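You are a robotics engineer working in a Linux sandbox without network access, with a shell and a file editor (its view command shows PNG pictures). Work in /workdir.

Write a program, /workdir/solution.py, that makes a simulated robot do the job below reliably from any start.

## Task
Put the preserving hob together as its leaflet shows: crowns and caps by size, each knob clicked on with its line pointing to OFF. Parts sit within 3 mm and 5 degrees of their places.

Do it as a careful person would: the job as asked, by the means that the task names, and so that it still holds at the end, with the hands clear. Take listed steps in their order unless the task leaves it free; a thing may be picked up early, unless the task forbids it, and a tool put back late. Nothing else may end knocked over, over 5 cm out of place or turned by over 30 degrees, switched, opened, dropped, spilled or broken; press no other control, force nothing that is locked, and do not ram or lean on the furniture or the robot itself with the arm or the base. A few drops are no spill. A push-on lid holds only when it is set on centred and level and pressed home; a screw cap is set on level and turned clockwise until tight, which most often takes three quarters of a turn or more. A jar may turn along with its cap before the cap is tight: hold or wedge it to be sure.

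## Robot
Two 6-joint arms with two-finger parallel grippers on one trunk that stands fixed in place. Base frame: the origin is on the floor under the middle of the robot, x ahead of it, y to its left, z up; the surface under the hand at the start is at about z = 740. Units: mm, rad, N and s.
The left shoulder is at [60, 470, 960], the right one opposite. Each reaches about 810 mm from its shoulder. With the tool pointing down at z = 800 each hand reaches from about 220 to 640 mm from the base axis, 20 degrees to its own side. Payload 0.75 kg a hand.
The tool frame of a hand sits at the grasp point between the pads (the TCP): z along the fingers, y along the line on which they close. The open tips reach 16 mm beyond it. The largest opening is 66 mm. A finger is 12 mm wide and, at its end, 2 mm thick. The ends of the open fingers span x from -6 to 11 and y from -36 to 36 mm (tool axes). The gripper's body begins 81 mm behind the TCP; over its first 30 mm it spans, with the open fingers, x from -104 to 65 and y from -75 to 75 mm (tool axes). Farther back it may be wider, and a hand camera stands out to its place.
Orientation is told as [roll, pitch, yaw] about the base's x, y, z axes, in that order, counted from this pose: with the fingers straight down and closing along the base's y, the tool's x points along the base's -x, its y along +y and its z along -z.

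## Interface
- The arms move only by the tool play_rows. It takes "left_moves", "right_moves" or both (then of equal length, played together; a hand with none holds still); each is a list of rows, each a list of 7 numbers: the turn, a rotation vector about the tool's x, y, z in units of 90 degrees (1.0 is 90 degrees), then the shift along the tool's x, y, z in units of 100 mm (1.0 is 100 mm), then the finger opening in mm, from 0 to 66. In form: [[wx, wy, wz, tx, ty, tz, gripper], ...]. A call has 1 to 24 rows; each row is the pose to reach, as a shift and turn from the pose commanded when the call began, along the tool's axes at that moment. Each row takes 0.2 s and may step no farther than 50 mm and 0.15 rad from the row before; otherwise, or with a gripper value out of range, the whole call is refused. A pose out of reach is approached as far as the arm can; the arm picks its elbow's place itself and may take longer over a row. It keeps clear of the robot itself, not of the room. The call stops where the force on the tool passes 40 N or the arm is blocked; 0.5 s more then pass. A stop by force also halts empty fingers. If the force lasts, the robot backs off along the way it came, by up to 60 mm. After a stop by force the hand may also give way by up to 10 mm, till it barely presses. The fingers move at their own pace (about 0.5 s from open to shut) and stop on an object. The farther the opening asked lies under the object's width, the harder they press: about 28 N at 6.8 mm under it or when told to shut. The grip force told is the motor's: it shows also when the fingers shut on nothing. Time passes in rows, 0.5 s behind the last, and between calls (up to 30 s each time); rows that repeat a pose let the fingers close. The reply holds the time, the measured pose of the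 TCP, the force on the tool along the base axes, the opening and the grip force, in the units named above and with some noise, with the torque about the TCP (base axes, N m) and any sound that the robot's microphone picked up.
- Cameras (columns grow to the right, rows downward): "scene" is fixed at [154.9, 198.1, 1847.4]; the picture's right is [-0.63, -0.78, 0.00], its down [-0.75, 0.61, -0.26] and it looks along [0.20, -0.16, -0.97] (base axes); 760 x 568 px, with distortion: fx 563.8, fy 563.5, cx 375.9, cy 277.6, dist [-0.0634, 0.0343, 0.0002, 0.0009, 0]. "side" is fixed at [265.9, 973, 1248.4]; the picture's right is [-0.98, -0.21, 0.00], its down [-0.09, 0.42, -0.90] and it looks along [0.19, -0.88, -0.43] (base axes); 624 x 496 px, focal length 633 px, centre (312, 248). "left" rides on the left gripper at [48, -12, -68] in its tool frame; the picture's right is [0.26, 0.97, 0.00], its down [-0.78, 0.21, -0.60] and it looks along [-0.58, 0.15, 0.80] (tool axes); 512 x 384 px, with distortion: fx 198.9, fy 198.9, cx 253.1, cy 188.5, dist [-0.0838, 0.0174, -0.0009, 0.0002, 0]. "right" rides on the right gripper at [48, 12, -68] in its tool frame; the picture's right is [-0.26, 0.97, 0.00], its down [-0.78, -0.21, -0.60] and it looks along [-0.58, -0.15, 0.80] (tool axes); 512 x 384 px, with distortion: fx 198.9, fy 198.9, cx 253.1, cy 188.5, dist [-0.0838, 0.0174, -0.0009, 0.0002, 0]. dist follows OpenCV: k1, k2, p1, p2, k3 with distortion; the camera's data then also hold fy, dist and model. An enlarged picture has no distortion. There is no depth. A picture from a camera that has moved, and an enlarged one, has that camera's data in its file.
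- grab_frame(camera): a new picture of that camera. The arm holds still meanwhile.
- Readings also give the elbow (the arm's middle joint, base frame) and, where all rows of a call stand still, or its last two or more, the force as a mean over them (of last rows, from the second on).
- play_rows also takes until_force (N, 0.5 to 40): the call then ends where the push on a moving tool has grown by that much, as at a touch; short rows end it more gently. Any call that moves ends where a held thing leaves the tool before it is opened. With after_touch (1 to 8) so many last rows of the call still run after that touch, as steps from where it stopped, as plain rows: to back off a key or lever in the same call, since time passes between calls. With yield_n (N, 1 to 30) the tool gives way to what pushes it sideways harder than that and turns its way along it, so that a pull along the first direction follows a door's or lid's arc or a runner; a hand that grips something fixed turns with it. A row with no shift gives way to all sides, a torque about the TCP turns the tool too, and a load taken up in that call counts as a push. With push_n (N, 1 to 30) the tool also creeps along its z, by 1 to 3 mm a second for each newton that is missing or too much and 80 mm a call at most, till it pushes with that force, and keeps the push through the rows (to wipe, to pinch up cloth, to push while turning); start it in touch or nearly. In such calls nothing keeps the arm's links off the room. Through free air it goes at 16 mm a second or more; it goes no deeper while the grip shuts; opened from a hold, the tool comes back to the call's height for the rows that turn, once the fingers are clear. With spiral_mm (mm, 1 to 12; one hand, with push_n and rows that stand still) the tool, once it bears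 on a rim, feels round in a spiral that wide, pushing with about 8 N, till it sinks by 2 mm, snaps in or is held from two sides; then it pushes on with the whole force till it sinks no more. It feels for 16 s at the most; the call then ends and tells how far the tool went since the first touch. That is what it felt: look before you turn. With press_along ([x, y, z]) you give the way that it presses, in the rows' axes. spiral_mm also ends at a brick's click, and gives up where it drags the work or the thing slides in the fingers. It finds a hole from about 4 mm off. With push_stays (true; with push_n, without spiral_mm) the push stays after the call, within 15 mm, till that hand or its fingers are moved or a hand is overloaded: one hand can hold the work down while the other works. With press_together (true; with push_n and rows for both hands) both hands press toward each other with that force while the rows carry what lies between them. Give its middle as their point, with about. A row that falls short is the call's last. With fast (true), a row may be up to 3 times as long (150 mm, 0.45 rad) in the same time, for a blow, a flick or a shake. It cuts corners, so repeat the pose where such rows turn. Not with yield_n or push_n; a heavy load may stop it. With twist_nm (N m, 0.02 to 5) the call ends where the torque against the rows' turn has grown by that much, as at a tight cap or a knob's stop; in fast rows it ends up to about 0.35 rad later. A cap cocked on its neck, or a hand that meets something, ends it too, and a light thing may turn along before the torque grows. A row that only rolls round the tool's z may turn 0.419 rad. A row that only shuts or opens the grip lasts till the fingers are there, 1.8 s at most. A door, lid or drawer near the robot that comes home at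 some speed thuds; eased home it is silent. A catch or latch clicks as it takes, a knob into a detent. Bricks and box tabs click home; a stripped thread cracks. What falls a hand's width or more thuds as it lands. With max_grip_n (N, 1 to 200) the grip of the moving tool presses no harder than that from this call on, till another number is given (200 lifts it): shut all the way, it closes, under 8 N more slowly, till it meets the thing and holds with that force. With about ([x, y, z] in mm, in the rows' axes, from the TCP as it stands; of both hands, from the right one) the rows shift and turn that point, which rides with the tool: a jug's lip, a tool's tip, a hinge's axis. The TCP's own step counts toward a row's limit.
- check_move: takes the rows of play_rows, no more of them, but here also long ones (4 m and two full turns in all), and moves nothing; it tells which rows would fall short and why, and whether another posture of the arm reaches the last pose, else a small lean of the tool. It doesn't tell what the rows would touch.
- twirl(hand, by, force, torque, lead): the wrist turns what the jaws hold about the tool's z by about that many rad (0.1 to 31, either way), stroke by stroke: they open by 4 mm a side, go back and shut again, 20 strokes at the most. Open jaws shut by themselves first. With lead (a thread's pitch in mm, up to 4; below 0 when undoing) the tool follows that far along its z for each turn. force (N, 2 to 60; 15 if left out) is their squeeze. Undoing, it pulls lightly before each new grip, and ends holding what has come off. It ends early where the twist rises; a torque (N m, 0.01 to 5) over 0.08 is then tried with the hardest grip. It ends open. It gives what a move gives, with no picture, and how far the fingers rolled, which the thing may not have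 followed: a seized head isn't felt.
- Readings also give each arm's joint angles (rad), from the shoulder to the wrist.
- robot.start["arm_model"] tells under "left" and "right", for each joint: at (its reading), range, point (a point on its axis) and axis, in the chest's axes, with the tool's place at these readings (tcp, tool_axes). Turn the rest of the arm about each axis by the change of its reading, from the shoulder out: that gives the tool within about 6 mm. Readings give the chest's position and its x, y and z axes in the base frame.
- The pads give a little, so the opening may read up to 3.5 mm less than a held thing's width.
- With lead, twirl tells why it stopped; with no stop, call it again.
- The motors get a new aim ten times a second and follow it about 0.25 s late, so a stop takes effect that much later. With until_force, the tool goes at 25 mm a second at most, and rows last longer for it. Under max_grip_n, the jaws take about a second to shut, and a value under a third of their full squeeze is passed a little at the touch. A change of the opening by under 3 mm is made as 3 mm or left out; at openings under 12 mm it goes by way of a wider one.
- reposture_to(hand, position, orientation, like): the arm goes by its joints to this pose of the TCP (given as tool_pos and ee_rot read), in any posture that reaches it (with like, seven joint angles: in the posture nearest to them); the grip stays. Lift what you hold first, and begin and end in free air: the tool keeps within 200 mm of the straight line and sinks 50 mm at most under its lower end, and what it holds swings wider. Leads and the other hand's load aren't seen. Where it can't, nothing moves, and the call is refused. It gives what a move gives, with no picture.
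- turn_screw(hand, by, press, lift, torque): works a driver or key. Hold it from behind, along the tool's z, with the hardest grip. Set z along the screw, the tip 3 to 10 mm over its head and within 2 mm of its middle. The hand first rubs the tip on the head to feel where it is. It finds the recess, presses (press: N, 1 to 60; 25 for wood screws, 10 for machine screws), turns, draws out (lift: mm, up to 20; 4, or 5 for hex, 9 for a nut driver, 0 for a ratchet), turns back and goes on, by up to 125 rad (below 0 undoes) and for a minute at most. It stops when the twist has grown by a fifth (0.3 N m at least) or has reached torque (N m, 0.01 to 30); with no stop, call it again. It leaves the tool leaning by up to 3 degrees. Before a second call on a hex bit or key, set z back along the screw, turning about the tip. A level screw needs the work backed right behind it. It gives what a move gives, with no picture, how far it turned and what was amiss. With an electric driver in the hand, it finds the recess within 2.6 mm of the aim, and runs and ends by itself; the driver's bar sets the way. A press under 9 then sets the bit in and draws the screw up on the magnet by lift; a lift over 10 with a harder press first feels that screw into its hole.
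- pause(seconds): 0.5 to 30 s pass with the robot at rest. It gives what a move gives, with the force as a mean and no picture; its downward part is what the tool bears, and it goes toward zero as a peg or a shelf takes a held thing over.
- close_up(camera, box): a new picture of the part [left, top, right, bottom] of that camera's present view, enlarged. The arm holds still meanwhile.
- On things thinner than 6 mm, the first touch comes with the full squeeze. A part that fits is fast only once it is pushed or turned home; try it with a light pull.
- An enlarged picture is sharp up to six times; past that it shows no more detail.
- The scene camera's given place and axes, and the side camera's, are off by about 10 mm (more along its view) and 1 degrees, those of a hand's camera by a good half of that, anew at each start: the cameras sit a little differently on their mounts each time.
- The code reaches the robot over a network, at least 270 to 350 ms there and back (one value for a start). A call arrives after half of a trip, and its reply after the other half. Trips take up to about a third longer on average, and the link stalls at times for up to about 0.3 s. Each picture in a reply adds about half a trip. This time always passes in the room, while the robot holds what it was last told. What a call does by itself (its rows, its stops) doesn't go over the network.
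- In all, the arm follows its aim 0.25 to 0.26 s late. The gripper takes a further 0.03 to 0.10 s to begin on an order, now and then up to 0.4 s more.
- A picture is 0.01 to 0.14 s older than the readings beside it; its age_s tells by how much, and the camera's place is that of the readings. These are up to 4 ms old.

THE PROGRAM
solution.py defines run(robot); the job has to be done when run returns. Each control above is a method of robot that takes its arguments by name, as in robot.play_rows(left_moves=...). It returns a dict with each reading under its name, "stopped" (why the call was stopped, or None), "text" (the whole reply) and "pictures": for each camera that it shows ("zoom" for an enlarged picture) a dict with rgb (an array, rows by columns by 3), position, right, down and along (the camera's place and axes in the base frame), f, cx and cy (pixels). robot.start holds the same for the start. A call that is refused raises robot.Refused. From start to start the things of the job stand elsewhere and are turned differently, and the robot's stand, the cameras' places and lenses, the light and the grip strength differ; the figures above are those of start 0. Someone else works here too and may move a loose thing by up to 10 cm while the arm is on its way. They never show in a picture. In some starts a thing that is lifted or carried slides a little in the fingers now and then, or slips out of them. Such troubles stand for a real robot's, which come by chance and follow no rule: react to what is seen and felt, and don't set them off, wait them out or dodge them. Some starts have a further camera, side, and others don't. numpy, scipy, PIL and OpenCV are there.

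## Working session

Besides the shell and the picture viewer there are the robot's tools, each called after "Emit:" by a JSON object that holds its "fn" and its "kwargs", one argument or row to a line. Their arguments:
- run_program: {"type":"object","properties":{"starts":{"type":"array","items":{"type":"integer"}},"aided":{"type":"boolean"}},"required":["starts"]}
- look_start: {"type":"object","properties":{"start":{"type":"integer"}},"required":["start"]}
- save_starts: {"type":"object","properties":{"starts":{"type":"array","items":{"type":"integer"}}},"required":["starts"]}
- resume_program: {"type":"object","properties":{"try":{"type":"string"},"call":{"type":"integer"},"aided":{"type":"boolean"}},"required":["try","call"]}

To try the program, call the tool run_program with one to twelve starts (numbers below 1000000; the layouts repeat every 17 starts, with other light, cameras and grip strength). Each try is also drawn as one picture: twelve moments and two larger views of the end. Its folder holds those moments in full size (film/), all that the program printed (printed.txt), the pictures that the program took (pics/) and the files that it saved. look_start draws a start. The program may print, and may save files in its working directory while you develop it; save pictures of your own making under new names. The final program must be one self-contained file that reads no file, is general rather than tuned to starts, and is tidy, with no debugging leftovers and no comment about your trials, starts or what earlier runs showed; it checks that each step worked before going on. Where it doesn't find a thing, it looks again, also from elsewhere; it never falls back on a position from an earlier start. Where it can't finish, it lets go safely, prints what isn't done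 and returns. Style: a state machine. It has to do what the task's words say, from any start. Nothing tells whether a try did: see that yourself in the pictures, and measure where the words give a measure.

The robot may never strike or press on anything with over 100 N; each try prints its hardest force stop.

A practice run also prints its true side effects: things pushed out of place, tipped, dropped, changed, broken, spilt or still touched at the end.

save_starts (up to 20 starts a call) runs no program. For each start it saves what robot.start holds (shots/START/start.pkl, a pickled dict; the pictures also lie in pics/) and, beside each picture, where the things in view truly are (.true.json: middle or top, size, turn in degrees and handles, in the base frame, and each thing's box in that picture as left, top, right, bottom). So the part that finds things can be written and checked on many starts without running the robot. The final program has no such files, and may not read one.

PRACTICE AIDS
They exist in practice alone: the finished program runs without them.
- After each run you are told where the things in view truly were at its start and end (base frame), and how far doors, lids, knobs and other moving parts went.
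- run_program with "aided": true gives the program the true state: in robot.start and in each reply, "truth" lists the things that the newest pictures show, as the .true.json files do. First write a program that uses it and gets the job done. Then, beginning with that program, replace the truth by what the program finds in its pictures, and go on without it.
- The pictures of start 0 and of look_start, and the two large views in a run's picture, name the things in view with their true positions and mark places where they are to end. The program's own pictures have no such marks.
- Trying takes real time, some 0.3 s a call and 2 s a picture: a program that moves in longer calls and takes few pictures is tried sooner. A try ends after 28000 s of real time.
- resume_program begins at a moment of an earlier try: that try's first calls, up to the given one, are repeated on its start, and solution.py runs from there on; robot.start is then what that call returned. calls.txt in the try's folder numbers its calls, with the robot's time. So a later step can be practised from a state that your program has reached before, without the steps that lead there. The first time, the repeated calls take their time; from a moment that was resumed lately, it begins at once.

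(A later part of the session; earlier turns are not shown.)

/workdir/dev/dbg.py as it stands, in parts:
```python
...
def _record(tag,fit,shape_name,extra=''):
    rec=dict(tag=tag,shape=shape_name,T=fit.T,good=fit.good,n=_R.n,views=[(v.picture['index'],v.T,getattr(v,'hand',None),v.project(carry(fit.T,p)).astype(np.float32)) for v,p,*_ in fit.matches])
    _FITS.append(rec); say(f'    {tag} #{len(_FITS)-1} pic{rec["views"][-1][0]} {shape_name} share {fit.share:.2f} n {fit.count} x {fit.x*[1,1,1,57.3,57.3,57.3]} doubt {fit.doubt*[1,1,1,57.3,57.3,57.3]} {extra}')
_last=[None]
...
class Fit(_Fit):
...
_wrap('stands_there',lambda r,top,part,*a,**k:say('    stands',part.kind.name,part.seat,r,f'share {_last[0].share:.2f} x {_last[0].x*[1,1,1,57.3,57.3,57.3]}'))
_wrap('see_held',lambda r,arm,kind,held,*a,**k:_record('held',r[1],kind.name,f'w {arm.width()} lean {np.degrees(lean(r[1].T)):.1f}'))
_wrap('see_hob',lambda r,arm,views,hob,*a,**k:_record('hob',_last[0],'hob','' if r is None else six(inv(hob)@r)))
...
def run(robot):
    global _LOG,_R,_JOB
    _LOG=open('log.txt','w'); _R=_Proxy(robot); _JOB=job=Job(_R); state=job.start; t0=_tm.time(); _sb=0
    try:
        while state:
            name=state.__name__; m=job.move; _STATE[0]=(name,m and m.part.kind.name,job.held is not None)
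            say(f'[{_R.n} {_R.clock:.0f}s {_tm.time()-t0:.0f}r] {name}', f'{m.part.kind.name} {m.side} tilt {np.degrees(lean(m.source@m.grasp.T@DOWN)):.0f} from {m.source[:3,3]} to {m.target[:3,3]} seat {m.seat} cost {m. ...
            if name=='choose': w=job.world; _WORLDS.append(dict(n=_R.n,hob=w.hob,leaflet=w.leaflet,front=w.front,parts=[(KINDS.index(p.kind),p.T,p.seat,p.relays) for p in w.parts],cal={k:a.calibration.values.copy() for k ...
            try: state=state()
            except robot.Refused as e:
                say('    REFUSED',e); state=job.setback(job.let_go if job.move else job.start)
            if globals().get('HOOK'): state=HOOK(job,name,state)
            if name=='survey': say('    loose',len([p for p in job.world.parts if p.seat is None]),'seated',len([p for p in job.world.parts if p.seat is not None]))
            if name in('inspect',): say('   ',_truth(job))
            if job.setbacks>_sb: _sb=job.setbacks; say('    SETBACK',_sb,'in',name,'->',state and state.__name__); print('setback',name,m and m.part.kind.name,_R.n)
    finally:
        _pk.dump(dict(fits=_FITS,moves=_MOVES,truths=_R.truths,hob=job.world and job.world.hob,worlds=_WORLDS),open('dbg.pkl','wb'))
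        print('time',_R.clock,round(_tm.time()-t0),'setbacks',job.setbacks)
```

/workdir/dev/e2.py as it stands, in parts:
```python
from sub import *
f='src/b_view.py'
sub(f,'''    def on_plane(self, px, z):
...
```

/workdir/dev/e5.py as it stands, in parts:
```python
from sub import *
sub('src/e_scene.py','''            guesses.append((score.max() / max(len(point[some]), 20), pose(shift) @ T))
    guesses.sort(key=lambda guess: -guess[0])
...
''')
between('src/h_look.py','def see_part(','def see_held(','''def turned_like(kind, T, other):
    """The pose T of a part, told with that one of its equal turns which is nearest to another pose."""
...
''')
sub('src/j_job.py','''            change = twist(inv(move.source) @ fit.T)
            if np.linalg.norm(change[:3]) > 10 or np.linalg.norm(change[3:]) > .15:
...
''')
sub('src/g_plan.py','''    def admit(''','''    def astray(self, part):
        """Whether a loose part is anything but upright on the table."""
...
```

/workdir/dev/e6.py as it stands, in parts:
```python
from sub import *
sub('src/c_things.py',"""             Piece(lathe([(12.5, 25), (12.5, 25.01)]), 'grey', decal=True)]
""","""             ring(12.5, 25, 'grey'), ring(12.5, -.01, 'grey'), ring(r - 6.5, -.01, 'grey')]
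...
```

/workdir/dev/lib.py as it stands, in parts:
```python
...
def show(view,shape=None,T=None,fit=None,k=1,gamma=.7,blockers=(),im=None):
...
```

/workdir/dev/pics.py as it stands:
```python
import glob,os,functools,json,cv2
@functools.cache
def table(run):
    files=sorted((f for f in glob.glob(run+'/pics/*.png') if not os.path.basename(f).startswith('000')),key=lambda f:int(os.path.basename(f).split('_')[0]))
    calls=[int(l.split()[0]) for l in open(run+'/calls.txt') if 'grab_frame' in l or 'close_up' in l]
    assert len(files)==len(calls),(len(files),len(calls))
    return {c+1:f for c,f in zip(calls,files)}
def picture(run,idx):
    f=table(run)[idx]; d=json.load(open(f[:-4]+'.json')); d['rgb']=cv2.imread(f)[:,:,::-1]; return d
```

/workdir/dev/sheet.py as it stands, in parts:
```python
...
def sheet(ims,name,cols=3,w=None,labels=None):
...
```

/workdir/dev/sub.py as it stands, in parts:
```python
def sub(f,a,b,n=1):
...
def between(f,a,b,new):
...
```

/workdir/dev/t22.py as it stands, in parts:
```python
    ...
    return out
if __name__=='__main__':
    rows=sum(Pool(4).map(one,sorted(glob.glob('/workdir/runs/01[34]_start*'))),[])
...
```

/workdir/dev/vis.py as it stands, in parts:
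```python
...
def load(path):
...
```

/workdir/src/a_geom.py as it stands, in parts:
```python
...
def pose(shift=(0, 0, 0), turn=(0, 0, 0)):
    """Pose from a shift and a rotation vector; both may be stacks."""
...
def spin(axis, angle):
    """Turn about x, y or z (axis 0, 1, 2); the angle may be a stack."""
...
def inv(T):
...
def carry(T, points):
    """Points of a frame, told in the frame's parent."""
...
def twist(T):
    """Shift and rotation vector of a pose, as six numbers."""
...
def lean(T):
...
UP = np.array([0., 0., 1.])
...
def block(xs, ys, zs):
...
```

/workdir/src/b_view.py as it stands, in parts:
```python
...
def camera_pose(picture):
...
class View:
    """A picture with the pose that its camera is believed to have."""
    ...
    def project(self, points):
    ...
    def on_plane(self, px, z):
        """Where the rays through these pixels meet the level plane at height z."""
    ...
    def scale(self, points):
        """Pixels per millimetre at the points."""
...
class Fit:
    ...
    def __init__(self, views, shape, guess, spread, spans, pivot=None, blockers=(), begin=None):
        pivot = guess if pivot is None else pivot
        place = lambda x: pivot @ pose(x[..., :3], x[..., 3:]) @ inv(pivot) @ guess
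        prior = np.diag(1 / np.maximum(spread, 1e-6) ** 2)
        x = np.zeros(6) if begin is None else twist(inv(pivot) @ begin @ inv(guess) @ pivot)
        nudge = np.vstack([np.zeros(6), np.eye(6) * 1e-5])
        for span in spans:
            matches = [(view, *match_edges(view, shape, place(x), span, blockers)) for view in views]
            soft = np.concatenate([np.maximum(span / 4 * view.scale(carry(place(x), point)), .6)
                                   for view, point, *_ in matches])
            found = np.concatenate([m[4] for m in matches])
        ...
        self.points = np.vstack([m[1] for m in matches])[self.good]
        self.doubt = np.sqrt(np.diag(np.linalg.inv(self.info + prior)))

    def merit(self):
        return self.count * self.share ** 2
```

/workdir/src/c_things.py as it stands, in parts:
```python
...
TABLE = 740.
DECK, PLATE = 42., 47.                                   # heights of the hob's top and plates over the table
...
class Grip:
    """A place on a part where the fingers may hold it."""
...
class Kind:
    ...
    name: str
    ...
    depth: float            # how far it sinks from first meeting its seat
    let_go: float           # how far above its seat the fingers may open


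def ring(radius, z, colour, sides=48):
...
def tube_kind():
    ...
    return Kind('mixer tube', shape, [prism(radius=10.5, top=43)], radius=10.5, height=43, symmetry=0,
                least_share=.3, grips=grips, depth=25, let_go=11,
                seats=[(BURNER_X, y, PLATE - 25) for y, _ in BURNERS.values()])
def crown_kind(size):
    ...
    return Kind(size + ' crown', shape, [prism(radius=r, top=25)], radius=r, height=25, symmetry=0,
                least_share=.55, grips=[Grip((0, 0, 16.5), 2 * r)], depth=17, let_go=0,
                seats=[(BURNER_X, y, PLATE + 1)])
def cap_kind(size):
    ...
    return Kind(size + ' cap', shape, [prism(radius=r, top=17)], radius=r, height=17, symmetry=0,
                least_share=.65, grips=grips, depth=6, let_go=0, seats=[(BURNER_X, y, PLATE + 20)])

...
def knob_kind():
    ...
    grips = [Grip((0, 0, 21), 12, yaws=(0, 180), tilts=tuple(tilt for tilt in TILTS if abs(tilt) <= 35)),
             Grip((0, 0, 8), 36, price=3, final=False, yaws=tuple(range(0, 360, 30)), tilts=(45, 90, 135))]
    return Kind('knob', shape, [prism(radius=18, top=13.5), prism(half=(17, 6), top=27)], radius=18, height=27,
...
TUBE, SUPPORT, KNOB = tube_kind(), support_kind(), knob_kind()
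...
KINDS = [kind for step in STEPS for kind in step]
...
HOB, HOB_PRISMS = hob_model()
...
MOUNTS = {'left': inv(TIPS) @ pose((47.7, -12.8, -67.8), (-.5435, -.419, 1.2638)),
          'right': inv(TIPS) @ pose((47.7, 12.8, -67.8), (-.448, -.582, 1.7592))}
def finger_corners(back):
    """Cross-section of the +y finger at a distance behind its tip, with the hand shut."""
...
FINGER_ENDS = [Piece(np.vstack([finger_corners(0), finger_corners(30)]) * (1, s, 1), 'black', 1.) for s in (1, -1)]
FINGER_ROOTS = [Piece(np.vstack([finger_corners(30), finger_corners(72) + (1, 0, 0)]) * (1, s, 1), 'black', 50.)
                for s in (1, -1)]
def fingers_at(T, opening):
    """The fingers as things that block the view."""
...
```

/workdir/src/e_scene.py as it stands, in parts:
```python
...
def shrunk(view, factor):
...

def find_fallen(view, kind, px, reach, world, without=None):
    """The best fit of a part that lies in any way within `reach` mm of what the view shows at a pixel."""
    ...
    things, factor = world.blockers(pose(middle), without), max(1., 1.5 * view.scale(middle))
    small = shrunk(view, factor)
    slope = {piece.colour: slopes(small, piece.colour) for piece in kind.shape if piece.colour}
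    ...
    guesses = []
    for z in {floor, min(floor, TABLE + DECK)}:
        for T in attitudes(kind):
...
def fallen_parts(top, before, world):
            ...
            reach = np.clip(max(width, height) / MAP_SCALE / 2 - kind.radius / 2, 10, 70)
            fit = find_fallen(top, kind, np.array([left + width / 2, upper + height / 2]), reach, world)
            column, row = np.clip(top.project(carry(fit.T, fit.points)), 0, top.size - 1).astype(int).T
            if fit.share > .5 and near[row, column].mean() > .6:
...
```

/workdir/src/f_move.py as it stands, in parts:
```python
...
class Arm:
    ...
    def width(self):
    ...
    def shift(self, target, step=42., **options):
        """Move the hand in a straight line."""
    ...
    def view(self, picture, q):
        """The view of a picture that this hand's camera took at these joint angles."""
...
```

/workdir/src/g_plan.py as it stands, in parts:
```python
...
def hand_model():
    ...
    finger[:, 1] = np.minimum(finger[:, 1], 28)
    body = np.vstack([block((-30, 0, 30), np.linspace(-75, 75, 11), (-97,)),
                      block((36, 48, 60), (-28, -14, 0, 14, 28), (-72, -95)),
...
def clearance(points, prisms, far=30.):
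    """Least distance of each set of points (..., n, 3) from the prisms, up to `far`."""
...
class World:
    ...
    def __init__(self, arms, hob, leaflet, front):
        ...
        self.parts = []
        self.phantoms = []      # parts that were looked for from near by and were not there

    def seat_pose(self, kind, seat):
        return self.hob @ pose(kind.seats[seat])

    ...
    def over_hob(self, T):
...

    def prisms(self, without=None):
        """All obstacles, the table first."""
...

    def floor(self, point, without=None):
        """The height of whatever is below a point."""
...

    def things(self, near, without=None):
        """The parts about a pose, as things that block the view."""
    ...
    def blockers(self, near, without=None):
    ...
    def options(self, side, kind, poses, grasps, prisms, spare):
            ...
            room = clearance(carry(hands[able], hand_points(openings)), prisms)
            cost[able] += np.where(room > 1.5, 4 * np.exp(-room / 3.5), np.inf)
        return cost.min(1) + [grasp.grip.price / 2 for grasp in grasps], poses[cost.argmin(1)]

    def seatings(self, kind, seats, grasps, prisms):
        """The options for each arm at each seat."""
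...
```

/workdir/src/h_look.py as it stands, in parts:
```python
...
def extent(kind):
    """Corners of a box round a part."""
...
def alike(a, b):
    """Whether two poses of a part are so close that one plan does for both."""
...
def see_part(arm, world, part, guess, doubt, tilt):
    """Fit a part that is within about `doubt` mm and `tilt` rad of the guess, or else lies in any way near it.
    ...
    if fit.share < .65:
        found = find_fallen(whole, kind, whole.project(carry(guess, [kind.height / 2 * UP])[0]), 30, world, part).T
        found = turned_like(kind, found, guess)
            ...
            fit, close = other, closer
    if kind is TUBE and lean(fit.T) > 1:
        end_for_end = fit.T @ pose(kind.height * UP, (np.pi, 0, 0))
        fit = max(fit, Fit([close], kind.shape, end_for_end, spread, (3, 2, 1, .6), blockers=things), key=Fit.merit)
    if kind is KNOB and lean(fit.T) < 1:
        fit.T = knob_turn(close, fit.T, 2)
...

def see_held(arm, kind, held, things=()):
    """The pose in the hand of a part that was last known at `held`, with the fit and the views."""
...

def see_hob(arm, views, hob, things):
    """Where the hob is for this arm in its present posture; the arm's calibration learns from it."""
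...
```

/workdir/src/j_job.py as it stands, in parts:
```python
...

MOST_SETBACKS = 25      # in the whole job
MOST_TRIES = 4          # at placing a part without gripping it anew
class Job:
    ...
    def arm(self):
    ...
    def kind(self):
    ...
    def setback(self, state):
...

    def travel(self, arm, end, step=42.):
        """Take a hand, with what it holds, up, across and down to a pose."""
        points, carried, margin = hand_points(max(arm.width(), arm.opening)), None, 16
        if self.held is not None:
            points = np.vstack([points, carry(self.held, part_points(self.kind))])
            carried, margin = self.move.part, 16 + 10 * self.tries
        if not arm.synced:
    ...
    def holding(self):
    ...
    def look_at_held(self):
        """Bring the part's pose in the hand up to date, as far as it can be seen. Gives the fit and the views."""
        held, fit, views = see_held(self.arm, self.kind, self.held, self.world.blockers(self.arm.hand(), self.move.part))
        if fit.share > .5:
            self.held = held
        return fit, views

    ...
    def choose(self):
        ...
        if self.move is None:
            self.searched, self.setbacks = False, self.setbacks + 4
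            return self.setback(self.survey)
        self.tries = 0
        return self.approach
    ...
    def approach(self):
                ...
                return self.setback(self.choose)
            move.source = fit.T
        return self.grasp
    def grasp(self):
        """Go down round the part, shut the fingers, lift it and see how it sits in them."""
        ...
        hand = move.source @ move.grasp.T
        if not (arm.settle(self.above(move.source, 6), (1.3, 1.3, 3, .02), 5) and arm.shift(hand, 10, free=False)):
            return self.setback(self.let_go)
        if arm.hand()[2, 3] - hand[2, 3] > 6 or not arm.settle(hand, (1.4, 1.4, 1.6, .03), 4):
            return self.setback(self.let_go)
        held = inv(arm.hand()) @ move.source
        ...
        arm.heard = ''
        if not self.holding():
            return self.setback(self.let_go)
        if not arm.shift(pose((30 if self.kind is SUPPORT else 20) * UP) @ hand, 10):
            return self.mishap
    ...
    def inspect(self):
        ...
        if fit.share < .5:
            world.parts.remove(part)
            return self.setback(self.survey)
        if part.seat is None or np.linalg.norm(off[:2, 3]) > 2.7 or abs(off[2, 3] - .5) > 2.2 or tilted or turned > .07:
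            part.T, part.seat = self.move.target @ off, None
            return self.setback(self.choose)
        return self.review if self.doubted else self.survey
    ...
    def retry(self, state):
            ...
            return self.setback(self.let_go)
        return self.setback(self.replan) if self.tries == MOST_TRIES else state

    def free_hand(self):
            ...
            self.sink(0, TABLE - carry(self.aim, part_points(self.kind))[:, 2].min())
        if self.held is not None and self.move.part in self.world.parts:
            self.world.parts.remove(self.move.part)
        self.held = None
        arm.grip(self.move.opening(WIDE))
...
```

View /workdir/v/a.png

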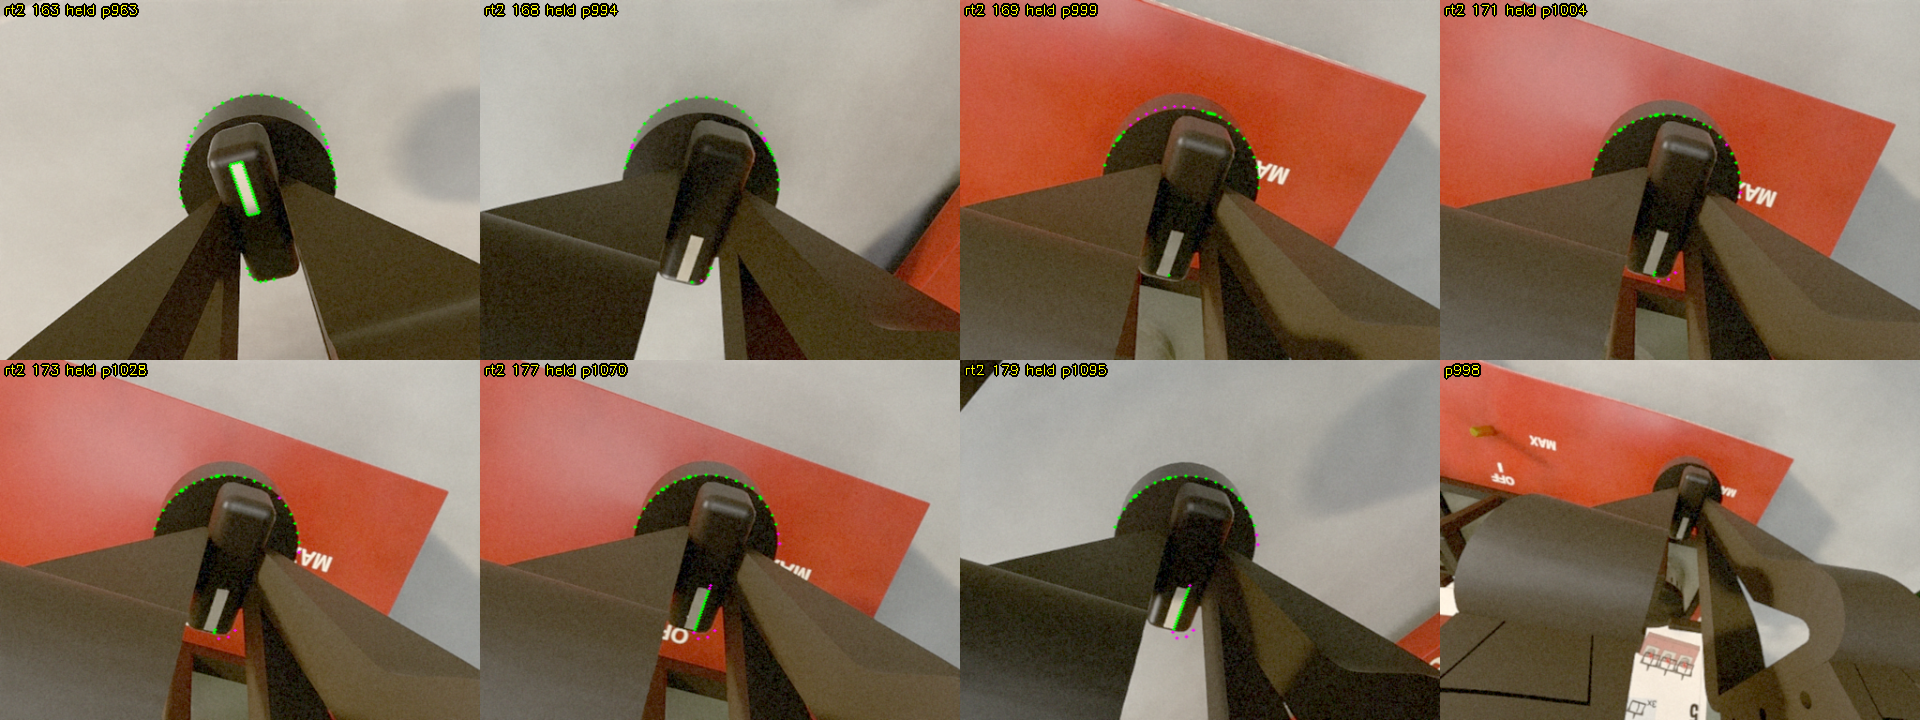

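```bash
cd /workdir/dev; cat > t24.py <<'E'
import glob,re,numpy as np
np.set_printoptions(suppress=True,precision=1,linewidth=200)
rows=[]
for f in sorted(glob.glob('/workdir/runs/01[0-4]_start*/log.txt')):
    L=open(f).read().split('\n'); st=''
    for i,l in enumerate(L):
        if l[:1]=='[': st=l.split(']')[1].split()[0]
        m=re.match(r'\s+held #(\d+) pic(\d+) (.*) share (\S+) n (\d+) x \[([^\]]*)\].* w (\S+) lean (\S+)',l)
        if m:
            x=np.array(m[6].split(),float); tr=next((k for k in L[i+1:i+4] if 'TRUTH' in k),'')
            rows.append((f.split('/')[3],int(m[1]),st,m[3],float(m[4]),int(m[5]),x,float(m[8]),tr[tr.find('TRUTH'):]))
print(len(rows))
for r in rows:
    if (np.linalg.norm(r[6][:3])>2.6 or abs(r[6][4])>4.5) and r[2] in('grasp','align','check') and not(r[0]=='014_start7' and 100<r[1]<175): print(*r)
for k in('tube','crown','cap','support','knob'):
    X=np.array([r[6] for r in rows if r[3].endswith(k) and r[2]=='grasp']); print(k,len(X),np.median(X,0),np.percentile(abs(X),90,axis=0))
E
python3 t24.py | cut -c1-170
```

```text
1717
012_start10 5 check mixer tube 0.43 40 [-0.4 -0.  -0.8 -1.2 -6.3  0.1] 6.7 TRUTH off [0. 1. 9.] tilt 1 yaw 68.0
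012_start10 7 align mixer tube 0.67 54 [-0.1 -0.4 -1.8 -0.3 -9.2 -0. ] 5.5 TRUTH off [-15.   8.  24.] tilt 5 yaw 69.0
012_start10 9 check mixer tube 0.33 24 [ 2.2  0.4  1.3  0.4 -6.5  0.1] 2.7 TRUTH off [-37.  15.  21.] tilt 106 yaw 38.0
012_start11 66 align large crown 0.94 172 [-0.2  0.1 -0.  -0.7 -6.7 -0.5] 6.6 TRUTH off [ 1.  1. 24.] tilt 7 yaw 96.0
012_start15 65 grasp medium cap 0.45 41 [-1.4  1.7  4.6  0.1 -4.  -0.3] 4.9 
012_start15 87 align large cap 1.0 87 [ 0.7 -0.   2.9 -0.2 -0.1  0.1] 0.2 TRUTH off [ 0.  1. 20.] tilt 1 yaw 161.0
012_start15 156 grasp knob 0.93 82 [-1.2  2.5 -0.2 -1.9  2.6  1. ] 4.6 
012_start5 80 align small cap 0.3 12 [ 3.4  0.2  1.  -0.1 -2.7  0.1] 3.2 TRUTH off [ 0.  0. 13.] tilt 6 yaw 125.0
012_start5 130 align pan support 0.76 220 [-0.1  0.1 -0.2 -0.3  5.2 -0.1] 5.2 TRUTH off [-1.  1. 13.] tilt 5 yaw -90.0
012_start7 123 align pan support 0.7 222 [ 0.5  0.1  0.5 -0.1  4.7 -0. ] 4.3 TRUTH off [ 1.  0. 14.] tilt 4 yaw 90.0
012_start7 157 align knob 0.97 84 [ 0.3  0.1  2.8 -0.3 -0.4 -0.2] 0.3 TRUTH off [ 0. -2. 25.] tilt 2 yaw -180.0
013_start10 37 check large crown 0.85 142 [-0.2  0.  -0.3 -0.2 -5.4 -0.2] 5.3 TRUTH off [ 1.  0. -1.] tilt 5 yaw -88.0
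013_start11 60 check large crown 0.87 135 [-0.1 -0.1 -0.   0.5 -5.9  0.1] 6.2 TRUTH off [ 0.  0. -1.] tilt 6 yaw 77.0
013_start2 23 check mixer tube 0.75 51 [0.8 0.  0.7 0.1 5.  0.1] 4.7 TRUTH off [ 0. -0.  6.] tilt 1 yaw -75.0
013_start5 92 align small cap 1.0 44 [ 0.9 -0.   4.   0.1  0.8  0.2] 1.1 TRUTH off [ 1. -0. 17.] tilt 2 yaw -79.0
013_start5 156 align knob 0.91 78 [ 0.1  0.1  2.7 -0.5 -0.6 -0. ] 1.0 TRUTH off [ 2.   1.  26.7] tilt 1 yaw -90.0
013_start5 158 check knob 0.84 75 [ 0.2  0.   4.5  0.2 -0.2  0. ] 0.4 TRUTH off [ 1.  -0.   0.7] tilt 1 yaw -90.0
014_start0 5 grasp mixer tube 0.87 92 [ 1.3 -0.2 -1.7  0.1 -5.  -0.5] 83.8 
014_start0 8 grasp mixer tube 0.88 92 [ 1.2 -0.2 -2.2  0.1 -5.2  0.2] 83.4 
014_start0 94 align medium cap 0.78 60 [-2.3 -0.9 -0.3  0.3  7.3 -0.2] 7.2 TRUTH off [-1.  1. 21.] tilt 1 yaw 46.0
014_start0 96 align medium cap 0.83 67 [ 2.6  0.9  0.2 -0.4 -6.9  0.1] 7.2 TRUTH off [-2. -1. 17.] tilt 7 yaw 31.0
014_start0 135 grasp pan support 0.91 206 [-1.8 -0.1 -2.8  0.1 -0.9 -0.5] 0.2 
014_start0 180 align knob 0.86 76 [-0.   0.   5.  -0.7 -2.  -0.1] 2.2 TRUTH off [ 1.   1.  22.7] tilt 2 yaw -89.0
014_start1 681 align medium cap 0.99 80 [ 0.1 -0.1 -2.6  0.5 -0.4  0. ] 0.7 TRUTH off [ 1. -1. 16.] tilt 1 yaw 107.0
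014_start2 34 check mixer tube 0.82 58 [ 1.3  0.2 -0.4 -0.7  4.8 -0.5] 4.5 TRUTH off [0. 0. 7.] tilt 1 yaw -75.0
014_start2 169 align knob 0.78 29 [  1.1  -0.2  -1.8  -1.5 -12.6   0.6] 12.0 TRUTH off [-2.   2.  25.7] tilt 2 yaw -90.0
014_start2 186 check knob 0.93 37 [ 0.4  0.1 -0.  -0.6 -6.6  1. ] 6.8 TRUTH off [0.  0.  0.7] tilt 1 yaw -90.0
014_start4 103 grasp mixer tube 0.9 74 [ 4.5  0.8 -2.2  0.5  4.1 -0.7] 91.3 
014_start4 104 align mixer tube 0.87 74 [ 2.4 -0.4  1.2 -0.3 -1.5  0.2] 1.8 TRUTH off [-0.  4. 38.] tilt 6 yaw 67.0
014_start6 5 grasp mixer tube 0.87 92 [ 1.2 -0.3 -2.7 -0.3 -3.7  0.2] 83.8 
014_start7 178 align small cap 0.76 47 [ 3.2 -0.1  2.6  0.2  3.2 -0.4] 3.4 TRUTH off [ 3.  5. 11.] tilt 3 yaw -176.0
014_start7 187 align small cap 0.7 37 [ 1.3  0.5 -2.2  0.6  1.1 -0.4] 1.3 TRUTH off [ 3.  0. 20.] tilt 2 yaw -177.0
014_start7 189 align small cap 0.93 40 [-1.  -0.5  0.8 -0.5 -5.3  0. ] 5.2 TRUTH off [ 3.  2. 16.] tilt 3 yaw -177.0
014_start7 241 align pan support 0.76 173 [ 0.6 -0.1 -1.2 -0.7  6.2 -0.1] 6.4 TRUTH off [-4.  0. 10.] tilt 6 yaw 90.0
tube 98 [-0.1  0.1 -0.6  0.2  0.3  0. ] [1.  0.9 1.7 0.8 2.9 0.7]
crown 106 [0.2 0.2 0.1 0.  0.  0. ] [0.8 0.7 0.6 0.4 0.5 0.4]
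cap 174 [ 0.1  0.3  0.  -0.1 -0.3  0. ] [0.6 0.5 0.6 0.5 1.  0.3]
support 68 [-0.1  0.  -0.2  0.2 -0.2 -0.2] [0.9 0.8 0.7 0.6 0.8 0.6]
knob 76 [ 0.1  0.  -0.3  0.3 -0.1 -0.1] [0.9 0.3 0.9 0.9 2.2 0.8]
```

```bash
cd /workdir/dev; cat > t25.py <<'E'
from lib import *
from pics import picture
run='/workdir/runs/014_start2'; D=pickle.load(open(run+'/dbg.pkl','rb')); F=D['fits']
r0,r=F[168],F[169]; held=inv(r0['views'][0][2])@r0['T']
idx,T,hand,px=r['views'][0]; print(twist(inv(hand)@T@inv(MOUNTS['left'])))
ims=[]
for i in (idx-1,idx):
    p=picture(run,i); v=View(p,T@inv(camera_pose(picture(run,idx)))@camera_pose(p),fingers_at(hand,11))
    for spans in((6,4,2,1),(3,2,1,.6),(1,.6)):
        f=Fit([v],KNOB.shape,hand@held,np.r_[3,1,3,.04,.2,.04],spans,hand); print(i,spans,f.count,f.share,f.x*[1,1,1,57,57,57])
    im=show(v,KNOB.shape,hand@held,k=2,gamma=.55)
    for s,Tf in v.blockers: im=show(View(p,v.T),s,Tf,k=2,im=im)
    ims.append(im)
sheet(ims,'a',2,900,['']*2)
E
python3 t25.py
```

```text
[-7.24 -2.06  0.38  0.01 -0.    0.  ]
998 (6, 4, 2, 1) 27 0.675 [ 0.05 -0.    0.18 -0.79 -3.8   0.35]
998 (3, 2, 1, 0.6) 32 0.8 [-0.27  0.08  0.65  0.13  0.22  0.13]
998 (1, 0.6) 31 0.775 [-0.28  0.07  0.63  0.13  0.33  0.09]
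999 (6, 4, 2, 1) 34 0.7727272727272727 [  0.92  -0.11  -0.84  -0.79 -11.69   0.41]
999 (3, 2, 1, 0.6) 32 0.8 [-0.1  -0.02 -0.23  0.06  0.74  0.48]
999 (1, 0.6) 32 0.8 [-0.11 -0.02 -0.37  0.12  0.87  0.42]
```

View /workdir/v/a.png

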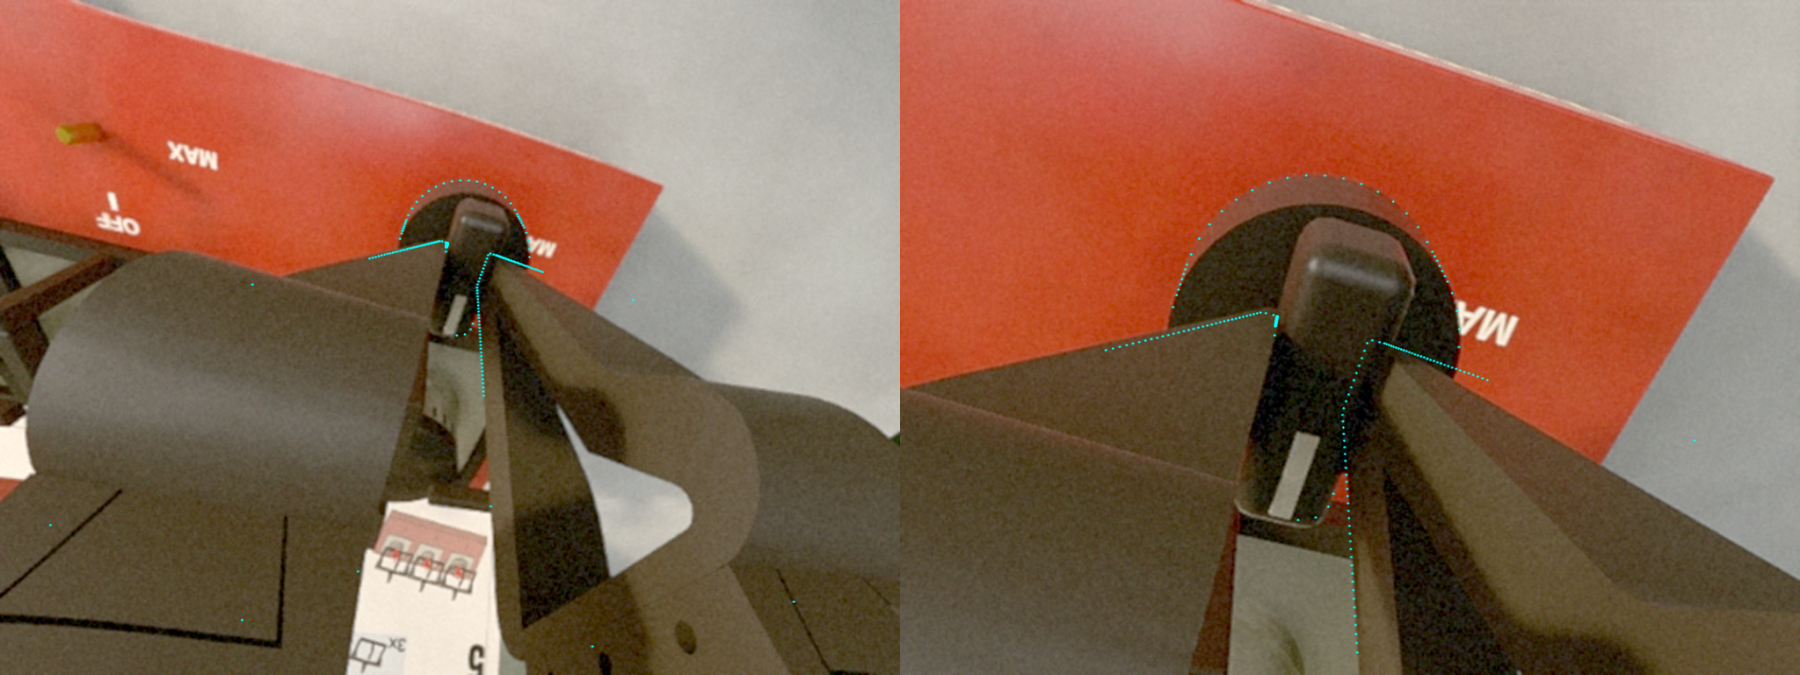

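```bash
cd /workdir/dev; cat > e7.py <<'E'
from sub import *
# evidence, flips
sub('src/b_view.py',"""        self.doubt = np.sqrt(np.diag(np.linalg.inv(self.info + prior)))

    def merit(self):
        return self.count * self.share ** 2
""",'''
    def merit(self):
        return self.count * self.share ** 2

    def evidence(self):
        return self.count - .5 * (len(self.good) - self.count)
''')
sub('src/c_things.py',"""    let_go: float           # how far above its seat the fingers may open
""","""    let_go: float           # how far above its seat the fingers may open
    waist: float = None     # the height about which it has much the same outline upside down
""")
sub('src/c_things.py',"grips=grips, depth=25, let_go=11,","grips=grips, depth=25, let_go=11, waist=21.5,")
sub('src/c_things.py',"depth=17, let_go=0,","depth=17, let_go=0, waist=16,")
sub('src/c_things.py',"depth=6, let_go=0, seats","depth=6, let_go=0, waist=10, seats")
sub('src/c_things.py',"finger_corners(72) + (1, 0, 0)","finger_corners(72) + (1, 2, 0)")
sub('src/c_things.py',"""tilts=(45, 90, 135))]""","""tilts=(45, 90, 135)),
             Grip((0, 0, 13.5), 27, price=6, final=False, yaws=(0, 180), tilts=tuple(range(0, 360, 30)), roll=90)]""")
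# hand model
between('src/g_plan.py',"    body = np.vstack([block((-30, 0, 30)","    ways = ","""    body = np.vstack([block((-30, 30), np.linspace(-75, 75, 21), (-97,)), block((-15, 0, 15), (-75, 75), (-97,)),
                      block((36, 48, 60), (-28, -14, 0, 14, 28), (-72, -95)),
                      block((-112, -100, -88), np.linspace(-32, 32, 9), (-105,)),
                      block((-72, -56), np.linspace(-32, 32, 5), (-115,)),
                      block((-45, 45), (-45, 45), (-130, -215))])
""")
# world: snags, upset
sub('src/g_plan.py',"""        self.phantoms = []      # parts that were looked for from near by and were not there
""","""        self.phantoms = []      # parts that were looked for from near by and were not there
        self.upset = set()      # kinds of which a part has been lost from sight, and may have turned over
        self.snags = []         # hand poses at which something has gone wrong
""")
sub('src/g_plan.py',"""    def prisms(self, without=None):""",'''    def lose(self, part):
        """Forget where a part is."""
        self.parts = [other for other in self.parts if other is not part]
        self.upset.add(part.kind)

    def prisms(self, without=None):''')
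between('src/g_plan.py',"    def floor(self","    def things",'''    def floors(self, point, reach, without=None):
        """The heights of what something may rest on within reach of a point: the lowest and the three highest."""
        spot = np.array([[*point[:2], 0]])
        gaps = [(clearance(spot, [row], reach + 1), row[-1]) for row in self.prisms(without)]
        lowest = TABLE + DECK * self.over_hob(pose(point))
        return sorted({round(top) for gap, top in gaps if gap < reach and lowest < top < TABLE + 100})[-3:] + [lowest]

''')
sub('src/g_plan.py',"""            cost[able] += np.where(room > 1.5, 4 * np.exp(-room / 3.5), np.inf)
""","""            cost[able] += np.where(room > 1.5, 4 * np.exp(-room / 3.5), np.inf)
            for snag in self.snags:
                cost[able] += 3 * np.exp(-((twist(inv(snag) @ hands[able]) / np.repeat([25, .3], 3)) ** 2).sum(1))
""")
between('src/e_scene.py',"def find_fallen","    small = shrunk(view, factor)",'''def find_fallen(view, kind, middle, reach, world, without=None):
    """The best fit of a part that lies in any way within `reach` mm of a point, as the view has it."""
    px, things, factor = view.project(middle), world.blockers(pose(middle), without), max(1., 1.5 * view.scale(middle))
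''')
sub('src/e_scene.py',"for z in {floor, min(floor, TABLE + DECK)}:","for z in world.floors(middle, kind.radius / 2, without):")
sub('src/e_scene.py',"""            fit = find_fallen(top, kind, np.array([left + width / 2, upper + height / 2]), reach, world)
""","""            high, low = (top.on_plane((left + width / 2, upper + height / 2), TABLE + z)[0] for z in (DECK + 20, 10))
            fit = find_fallen(top, kind, high if world.over_hob(pose(high)) else low, reach, world)
""")
sub('src/h_look.py',"find_fallen(whole, kind, whole.project(carry(guess, [kind.height / 2 * UP])[0]), 30, world, part).T","find_fallen(whole, kind, carry(guess, [kind.height / 2 * UP])[0], 30, world, part).T")
between('src/h_look.py',"    if kind is TUBE and lean(fit.T) > 1:","    if kind is KNOB and lean",'''    if kind.waist and (lean(fit.T) > 1 or kind in world.upset - {TUBE}):
        turned_over = fit.T @ pose(2 * kind.waist * UP, (np.pi, 0, 0))
        other = Fit([close], kind.shape, turned_over, spread, (2, 1, .6) if kind is TUBE else (1, .6), blockers=things)
        fit = other if other.evidence() > fit.evidence() + 4 else fit
''')
between('src/h_look.py',"def see_held","def see_hob",'''def see_held(arm, kind, held, things):
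    """Fit a part that was last known at the pose `held` in the hand. Gives the fit and the views."""
    def best(view, begins, spans):
        return max((Fit([view], kind.shape, view.hand @ held, np.r_[3, 1, 3, .04, .2, .04], spans, view.hand, things,
                        view.hand @ begin) for begin in begins), key=Fit.merit)

    whole = arm.look()
    rough = best(whole, spin(1, [0, .15, -.15]) @ held, (6, 4, 2, 1))
    if rough.share < .6:
        rough = max(rough, best(whole, spin(1, [.35, -.35, .6, -.6, .9, -.9]) @ held, (6, 4, 2, 1)), key=Fit.merit)
    close = arm.look_closer(whole, carry(rough.T, extent(kind)))
    moved = best(close, [inv(whole.hand) @ rough.T, held], (3, 2, 1, .6))
    still = best(close, [held], (1.3, .8, .6))
    return moved if moved.evidence() > 1.15 * still.evidence() + 3 else still, [whole, close]


''')
between('src/j_job.py',"        held, fit, views = see_held(","        return fit, views","""        fit, views = see_held(self.arm, self.kind, self.held, self.world.blockers(self.arm.hand(), self.move.part))
        if fit.share > .5:
            self.held = inv(views[-1].hand) @ fit.T
""")
sub('src/j_job.py',"""    def travel(self, arm""",'''    def snagged(self, T, state):
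        """A setback with the part at T: from now on other ways of holding it there are preferred."""
        self.world.snags.append(T @ self.move.grasp.T)
        return self.setback(state)

    def travel(self, arm''')
between('src/j_job.py',"""                return self.setback(self.survey)
            fit, _ = see_part""","            move.source = fit.T","""                return self.snagged(move.source, self.survey)
            fit, _ = see_part(arm, world, move.part, move.source, doubt, tilt)
            if fit.share < .5:
                world.lose(move.part)
                world.phantoms.append(move.part)
                return self.snagged(move.source, self.survey)
            if not alike(move.source, fit.T):
                move.part.T = fit.T
                return self.snagged(move.source, self.choose)
""")
sub('src/j_job.py',"""arm.shift(hand, 10, free=False)):
            return self.setback(self.let_go)""","""arm.shift(hand, 10, free=False)):
            return self.snagged(move.source, self.let_go)""")
sub('src/j_job.py',"""(1.4, 1.4, 1.6, .03), 4):
            return self.setback(self.let_go)""","""(1.4, 1.4, 1.6, .03), 4):
            return self.snagged(move.source, self.let_go)""")
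sub('src/j_job.py',"""        if not self.holding():
            return self.setback(self.let_go)
        if not arm.shift(pose((30""","""        if not self.holding():
            return self.snagged(move.source, self.let_go)
        if not arm.shift(pose((30""")
sub('src/j_job.py',"""            world.parts.remove(part)
            return self.setback(self.survey)""","""            world.lose(part)
            return self.setback(self.survey)""")
sub('src/j_job.py',"""            part.T, part.seat = self.move.target @ off, None
            return self.setback(self.choose)""","""            part.T, part.seat = self.move.target @ off, None
            return self.snagged(self.move.target, self.choose)""")
sub('src/j_job.py',"return self.setback(self.replan) if self.tries == MOST_TRIES else state","return self.snagged(self.move.target, self.replan) if self.tries == MOST_TRIES else state")
sub('src/j_job.py',"""        if self.held is not None and self.move.part in self.world.parts:
            self.world.parts.remove(self.move.part)
""","""        if self.held is not None:
            self.world.lose(self.move.part)
""")
sub('src/j_job.py',"""            self.searched, self.setbacks = False, self.setbacks + 4
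""","""            for part in due:
                world.lose(part)
            self.searched, self.setbacks = False, self.setbacks + 4
""")
sub('src/j_job.py',"MOST_SETBACKS = 25 ","MOST_SETBACKS = 40 ")
sub('dev/dbg.py'," doubt {fit.doubt*[1,1,1,57.3,57.3,57.3]}","")
sub('dev/dbg.py',"_record('held',r[1],kind.name,f'w {arm.width()} lean {np.degrees(lean(r[1].T)):.1f}')","_record('held',r[0],kind.name,f'w {arm.width()} lean {np.degrees(lean(r[0].T)):.1f}')")
sub('dev/dbg.py',"            if globals().get('HOOK')","            if _tm.time()-t0>globals().get('CAP',2200): print('CAPPED'); break\n            if globals().get('HOOK')")
E
python3 e7.py; cat > t26.py <<'E'
from lib import *
from pics import picture
import re
from multiprocessing import Pool
K={k.name:k for k in KINDS}
class FakeArm:
    def __init__(s,run,rec,w): s.run,s.rec,s.w=run,rec,w
    def v(s,d):
        idx,T,hand,_=s.rec['views'][-1]; p=picture(s.run,idx+d); v=View(p,T,fingers_at(hand,s.w)); v.hand=hand; return v
    def look(s): return s.v(-1)
    def look_closer(s,*a): return s.v(0)
def one(run):
    D=pickle.load(open(run+'/dbg.pkl','rb')); L=open(run+'/log.txt').read().split('\n'); out=[]; st=''
    for i,l in enumerate(L):
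        if l[:1]=='[': st=l.split(']')[1].split()[0]
        m=re.match(r'\s+held #(\d+) pic(\d+) (.*) share (\S+) n (\d+) x \[([^\]]*)\].* w (\S+) lean (\S+)',l)
        if not m or int(m[1])>200 or (run.endswith('014_start1') and int(m[1])>70) or (run.endswith('014_start7') and 100<int(m[1])<190): continue
        x=np.array(m[6].split(),float); kind=K[m[3]]; big=np.linalg.norm(x[:3])>2.2 or abs(x[4])>3.5
        if not(big or kind is KNOB and int(m[5])<55): continue
        rec=D['fits'][int(m[1])]; hand=rec['views'][-1][2]; held=inv(pose(x[:3],np.radians(x[3:])))@inv(hand)@rec['T']
        f,_=see_held(FakeArm(run,rec,float(m[7])),kind,held,[(HOB,D['hob'])]); tr=next((k for k in L[i+1:i+4] if 'TRUTH' in k),'')
        out.append(f"{run[14:]} {m[1]} {st} {m[3]} old {m[4]} {m[5]} {x[[0,2,4]]} new {f.share:.2f} {f.count} {(f.x*[1,1,1,57,57,57])[[0,2,4]].round(1)} lean {np.degrees(lean(f.T)):.0f} {tr[tr.find('tilt'):][:8]}")
    return out
if __name__=='__main__':
    for o in Pool(2).map(one,sorted(glob.glob('/workdir/runs/01[234]_start*/dbg.pkl') and [d[:-8] for d in glob.glob('/workdir/runs/01[34]_start*/dbg.pkl')])): print('\n'.join(o)) if o else 0
E
python3 t26.py | sed 's/  */ /g' | awk '!/knob/ || NR%2==0 || /14_start2/' | head -90
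```

```text
013_start10 37 check large crown old 0.85 142 [-0.2 -0.3 -5.4] new 0.85 143 [-0.2 -0.3 -5.3] lean 5 tilt 5 y
013_start10 144 check knob old 0.89 51 [ 0. -0.1 -1.1] new 0.81 64 [ 0.1 -0.1 -0.4] lean 1 tilt 0 y
013_start10 160 align knob old 0.90 36 [-0.1 0.1 0.3] new 0.80 71 [ 0. -0.4 0.2] lean 0 tilt 0 y
013_start11 60 check large crown old 0.87 135 [-0.1 -0. -5.9] new 0.85 134 [-0.1 -0. -5.8] lean 6 tilt 6 y
013_start15 3 align mixer tube old 0.95 104 [ 1.2 -1.9 -1.9] new 0.95 104 [ 1.2 -1.9 -1.9] lean 2 tilt 1 y
013_start15 134 grasp knob old 0.80 53 [-0.2 0.1 -0.6] new 0.83 73 [-0.2 0.2 -0.7] lean 1 
013_start15 148 grasp knob old 0.48 43 [ 0.1 -0.7 0.2] new 0.44 40 [ 0.1 -0.6 0.3] lean 0 
013_start2 23 check mixer tube old 0.75 51 [0.8 0.7 5. ] new 0.71 46 [0.2 0.1 1.2] lean 1 tilt 1 y
013_start5 92 align small cap old 1.00 44 [0.9 4. 0.8] new 1.00 45 [0.9 5. 2.3] lean 2 tilt 2 y
013_start5 115 align pan support old 0.90 225 [0.6 0.5 4. ] new 0.88 225 [0.6 0.5 4. ] lean 4 tilt 4 y
013_start5 146 grasp knob old 0.92 47 [ 0.1 -0.1 -0.3] new 0.92 82 [ 0.2 -0.3 -0.6] lean 1 
013_start5 149 check knob old 0.71 37 [ 0.1 -0.1 -0.1] new 0.80 71 [ 0.1 -0.1 -0.1] lean 1 tilt 1 y
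013_start5 158 check knob old 0.84 75 [ 0.2 4.5 -0.2] new 0.84 75 [ 0.2 4.5 -0.2] lean 0 tilt 1 y
013_start7 15 align mixer tube old 0.93 118 [ 2. 1.6 -0.1] new 0.93 118 [ 2. 1.6 -0.1] lean 0 tilt 0 y
014_start0 5 grasp mixer tube old 0.87 92 [ 1.3 -1.7 -5. ] new 0.87 92 [ 1.3 -1.7 -5.1] lean 84 
014_start0 8 grasp mixer tube old 0.88 92 [ 1.2 -2.2 -5.2] new 0.90 94 [ 1.1 -2. -4.6] lean 84 
014_start0 94 align medium cap old 0.78 60 [-2.3 -0.3 7.3] new 0.73 60 [0.3 0.7 1.4] lean 1 tilt 1 y
014_start0 96 align medium cap old 0.83 67 [ 2.6 0.2 -6.9] new 0.85 70 [ 2.5 1.4 -6. ] lean 6 tilt 7 y
014_start0 135 grasp pan support old 0.91 206 [-1.8 -2.8 -0.9] new 0.90 230 [-1.8 -2.8 -0.9] lean 0 
014_start1 24 align mixer tube old 0.87 95 [ 0.1 -0. 4.3] new 0.89 97 [-0.4 -0.1 -6.4] lean 90 tilt 90 
014_start1 28 grasp mixer tube old 0.73 54 [ 0. -2.2 1.4] new 0.74 56 [-0. -2.2 1.4] lean 86 
014_start2 34 check mixer tube old 0.82 58 [ 1.3 -0.4 4.8] new 0.81 58 [ 1.6 -0.2 6.6] lean 6 tilt 1 y
014_start2 168 grasp knob old 0.88 35 [-0.1 -0.9 -1. ] new 0.91 71 [-0.1 -1.6 -0.5] lean 1 
014_start2 169 align knob old 0.78 29 [ 1.1 -1.8 -12.6] new 0.86 67 [-0.1 -0.3 0.8] lean 2 tilt 2 y
014_start2 171 align knob old 0.88 36 [ 0.1 -1.2 -1.9] new 0.84 69 [ 0.1 -0.8 -2.5] lean 3 tilt 13 
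014_start2 173 align knob old 0.88 36 [ 0.1 -0.6 -0.2] new 0.84 68 [-0. 0.3 -0.7] lean 1 tilt 15 
014_start2 175 align knob old 0.89 34 [ 0.2 -0.7 0.1] new 0.82 67 [-0. 0.6 -1.1] lean 1 tilt 16 
014_start2 177 align knob old 0.86 48 [ 0.1 -0.5 -0.3] new 0.80 65 [-0.3 1.3 -0.5] lean 0 tilt 16 
014_start2 179 align knob old 0.88 49 [ 0. -0.3 0.1] new 0.75 61 [ 0. -0.4 0. ] lean 1 tilt 16 
014_start2 183 grasp knob old 0.93 53 [-0.2 -0.4 0.6] new 0.85 66 [ 0.2 -0.7 -0.8] lean 0 
014_start2 184 align knob old 0.89 49 [-0. 0.1 -0.2] new 0.90 69 [ 0.1 0.5 -0.8] lean 1 tilt 1 y
014_start2 186 check knob old 0.93 37 [ 0.4 -0. -6.6] new 0.81 62 [ 0.4 -0.3 -1.4] lean 2 tilt 1 y
014_start4 14 grasp mixer tube old 0.89 83 [ 0.5 -0.6 3.7] new 0.89 85 [ 0.5 -0.6 3.7] lean 86 
014_start4 103 grasp mixer tube old 0.90 74 [ 4.5 -2.2 4.1] new 0.85 89 [ 4.7 -2.5 2.8] lean 90 
014_start4 104 align mixer tube old 0.87 74 [ 2.4 1.2 -1.5] new 0.78 86 [ 2.5 0.3 -2. ] lean 2 tilt 6 y
014_start4 139 grasp small crown old 0.88 53 [-1. 1.7 3.6] new 0.99 156 [-1. 0.8 -0.1] lean 179 
014_start6 5 grasp mixer tube old 0.87 92 [ 1.2 -2.7 -3.7] new 0.88 92 [ 1.2 -2.7 -3.7] lean 84 
014_start6 8 grasp mixer tube old 0.88 94 [ 1.3 -2.2 -3.4] new 0.88 94 [ 1.3 -2.2 -3.4] lean 84 
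014_start7 22 grasp mixer tube old 0.74 96 [ 0.4 -1.6 4. ] new 0.77 99 [ 0.3 -1.5 4.3] lean 89 
```

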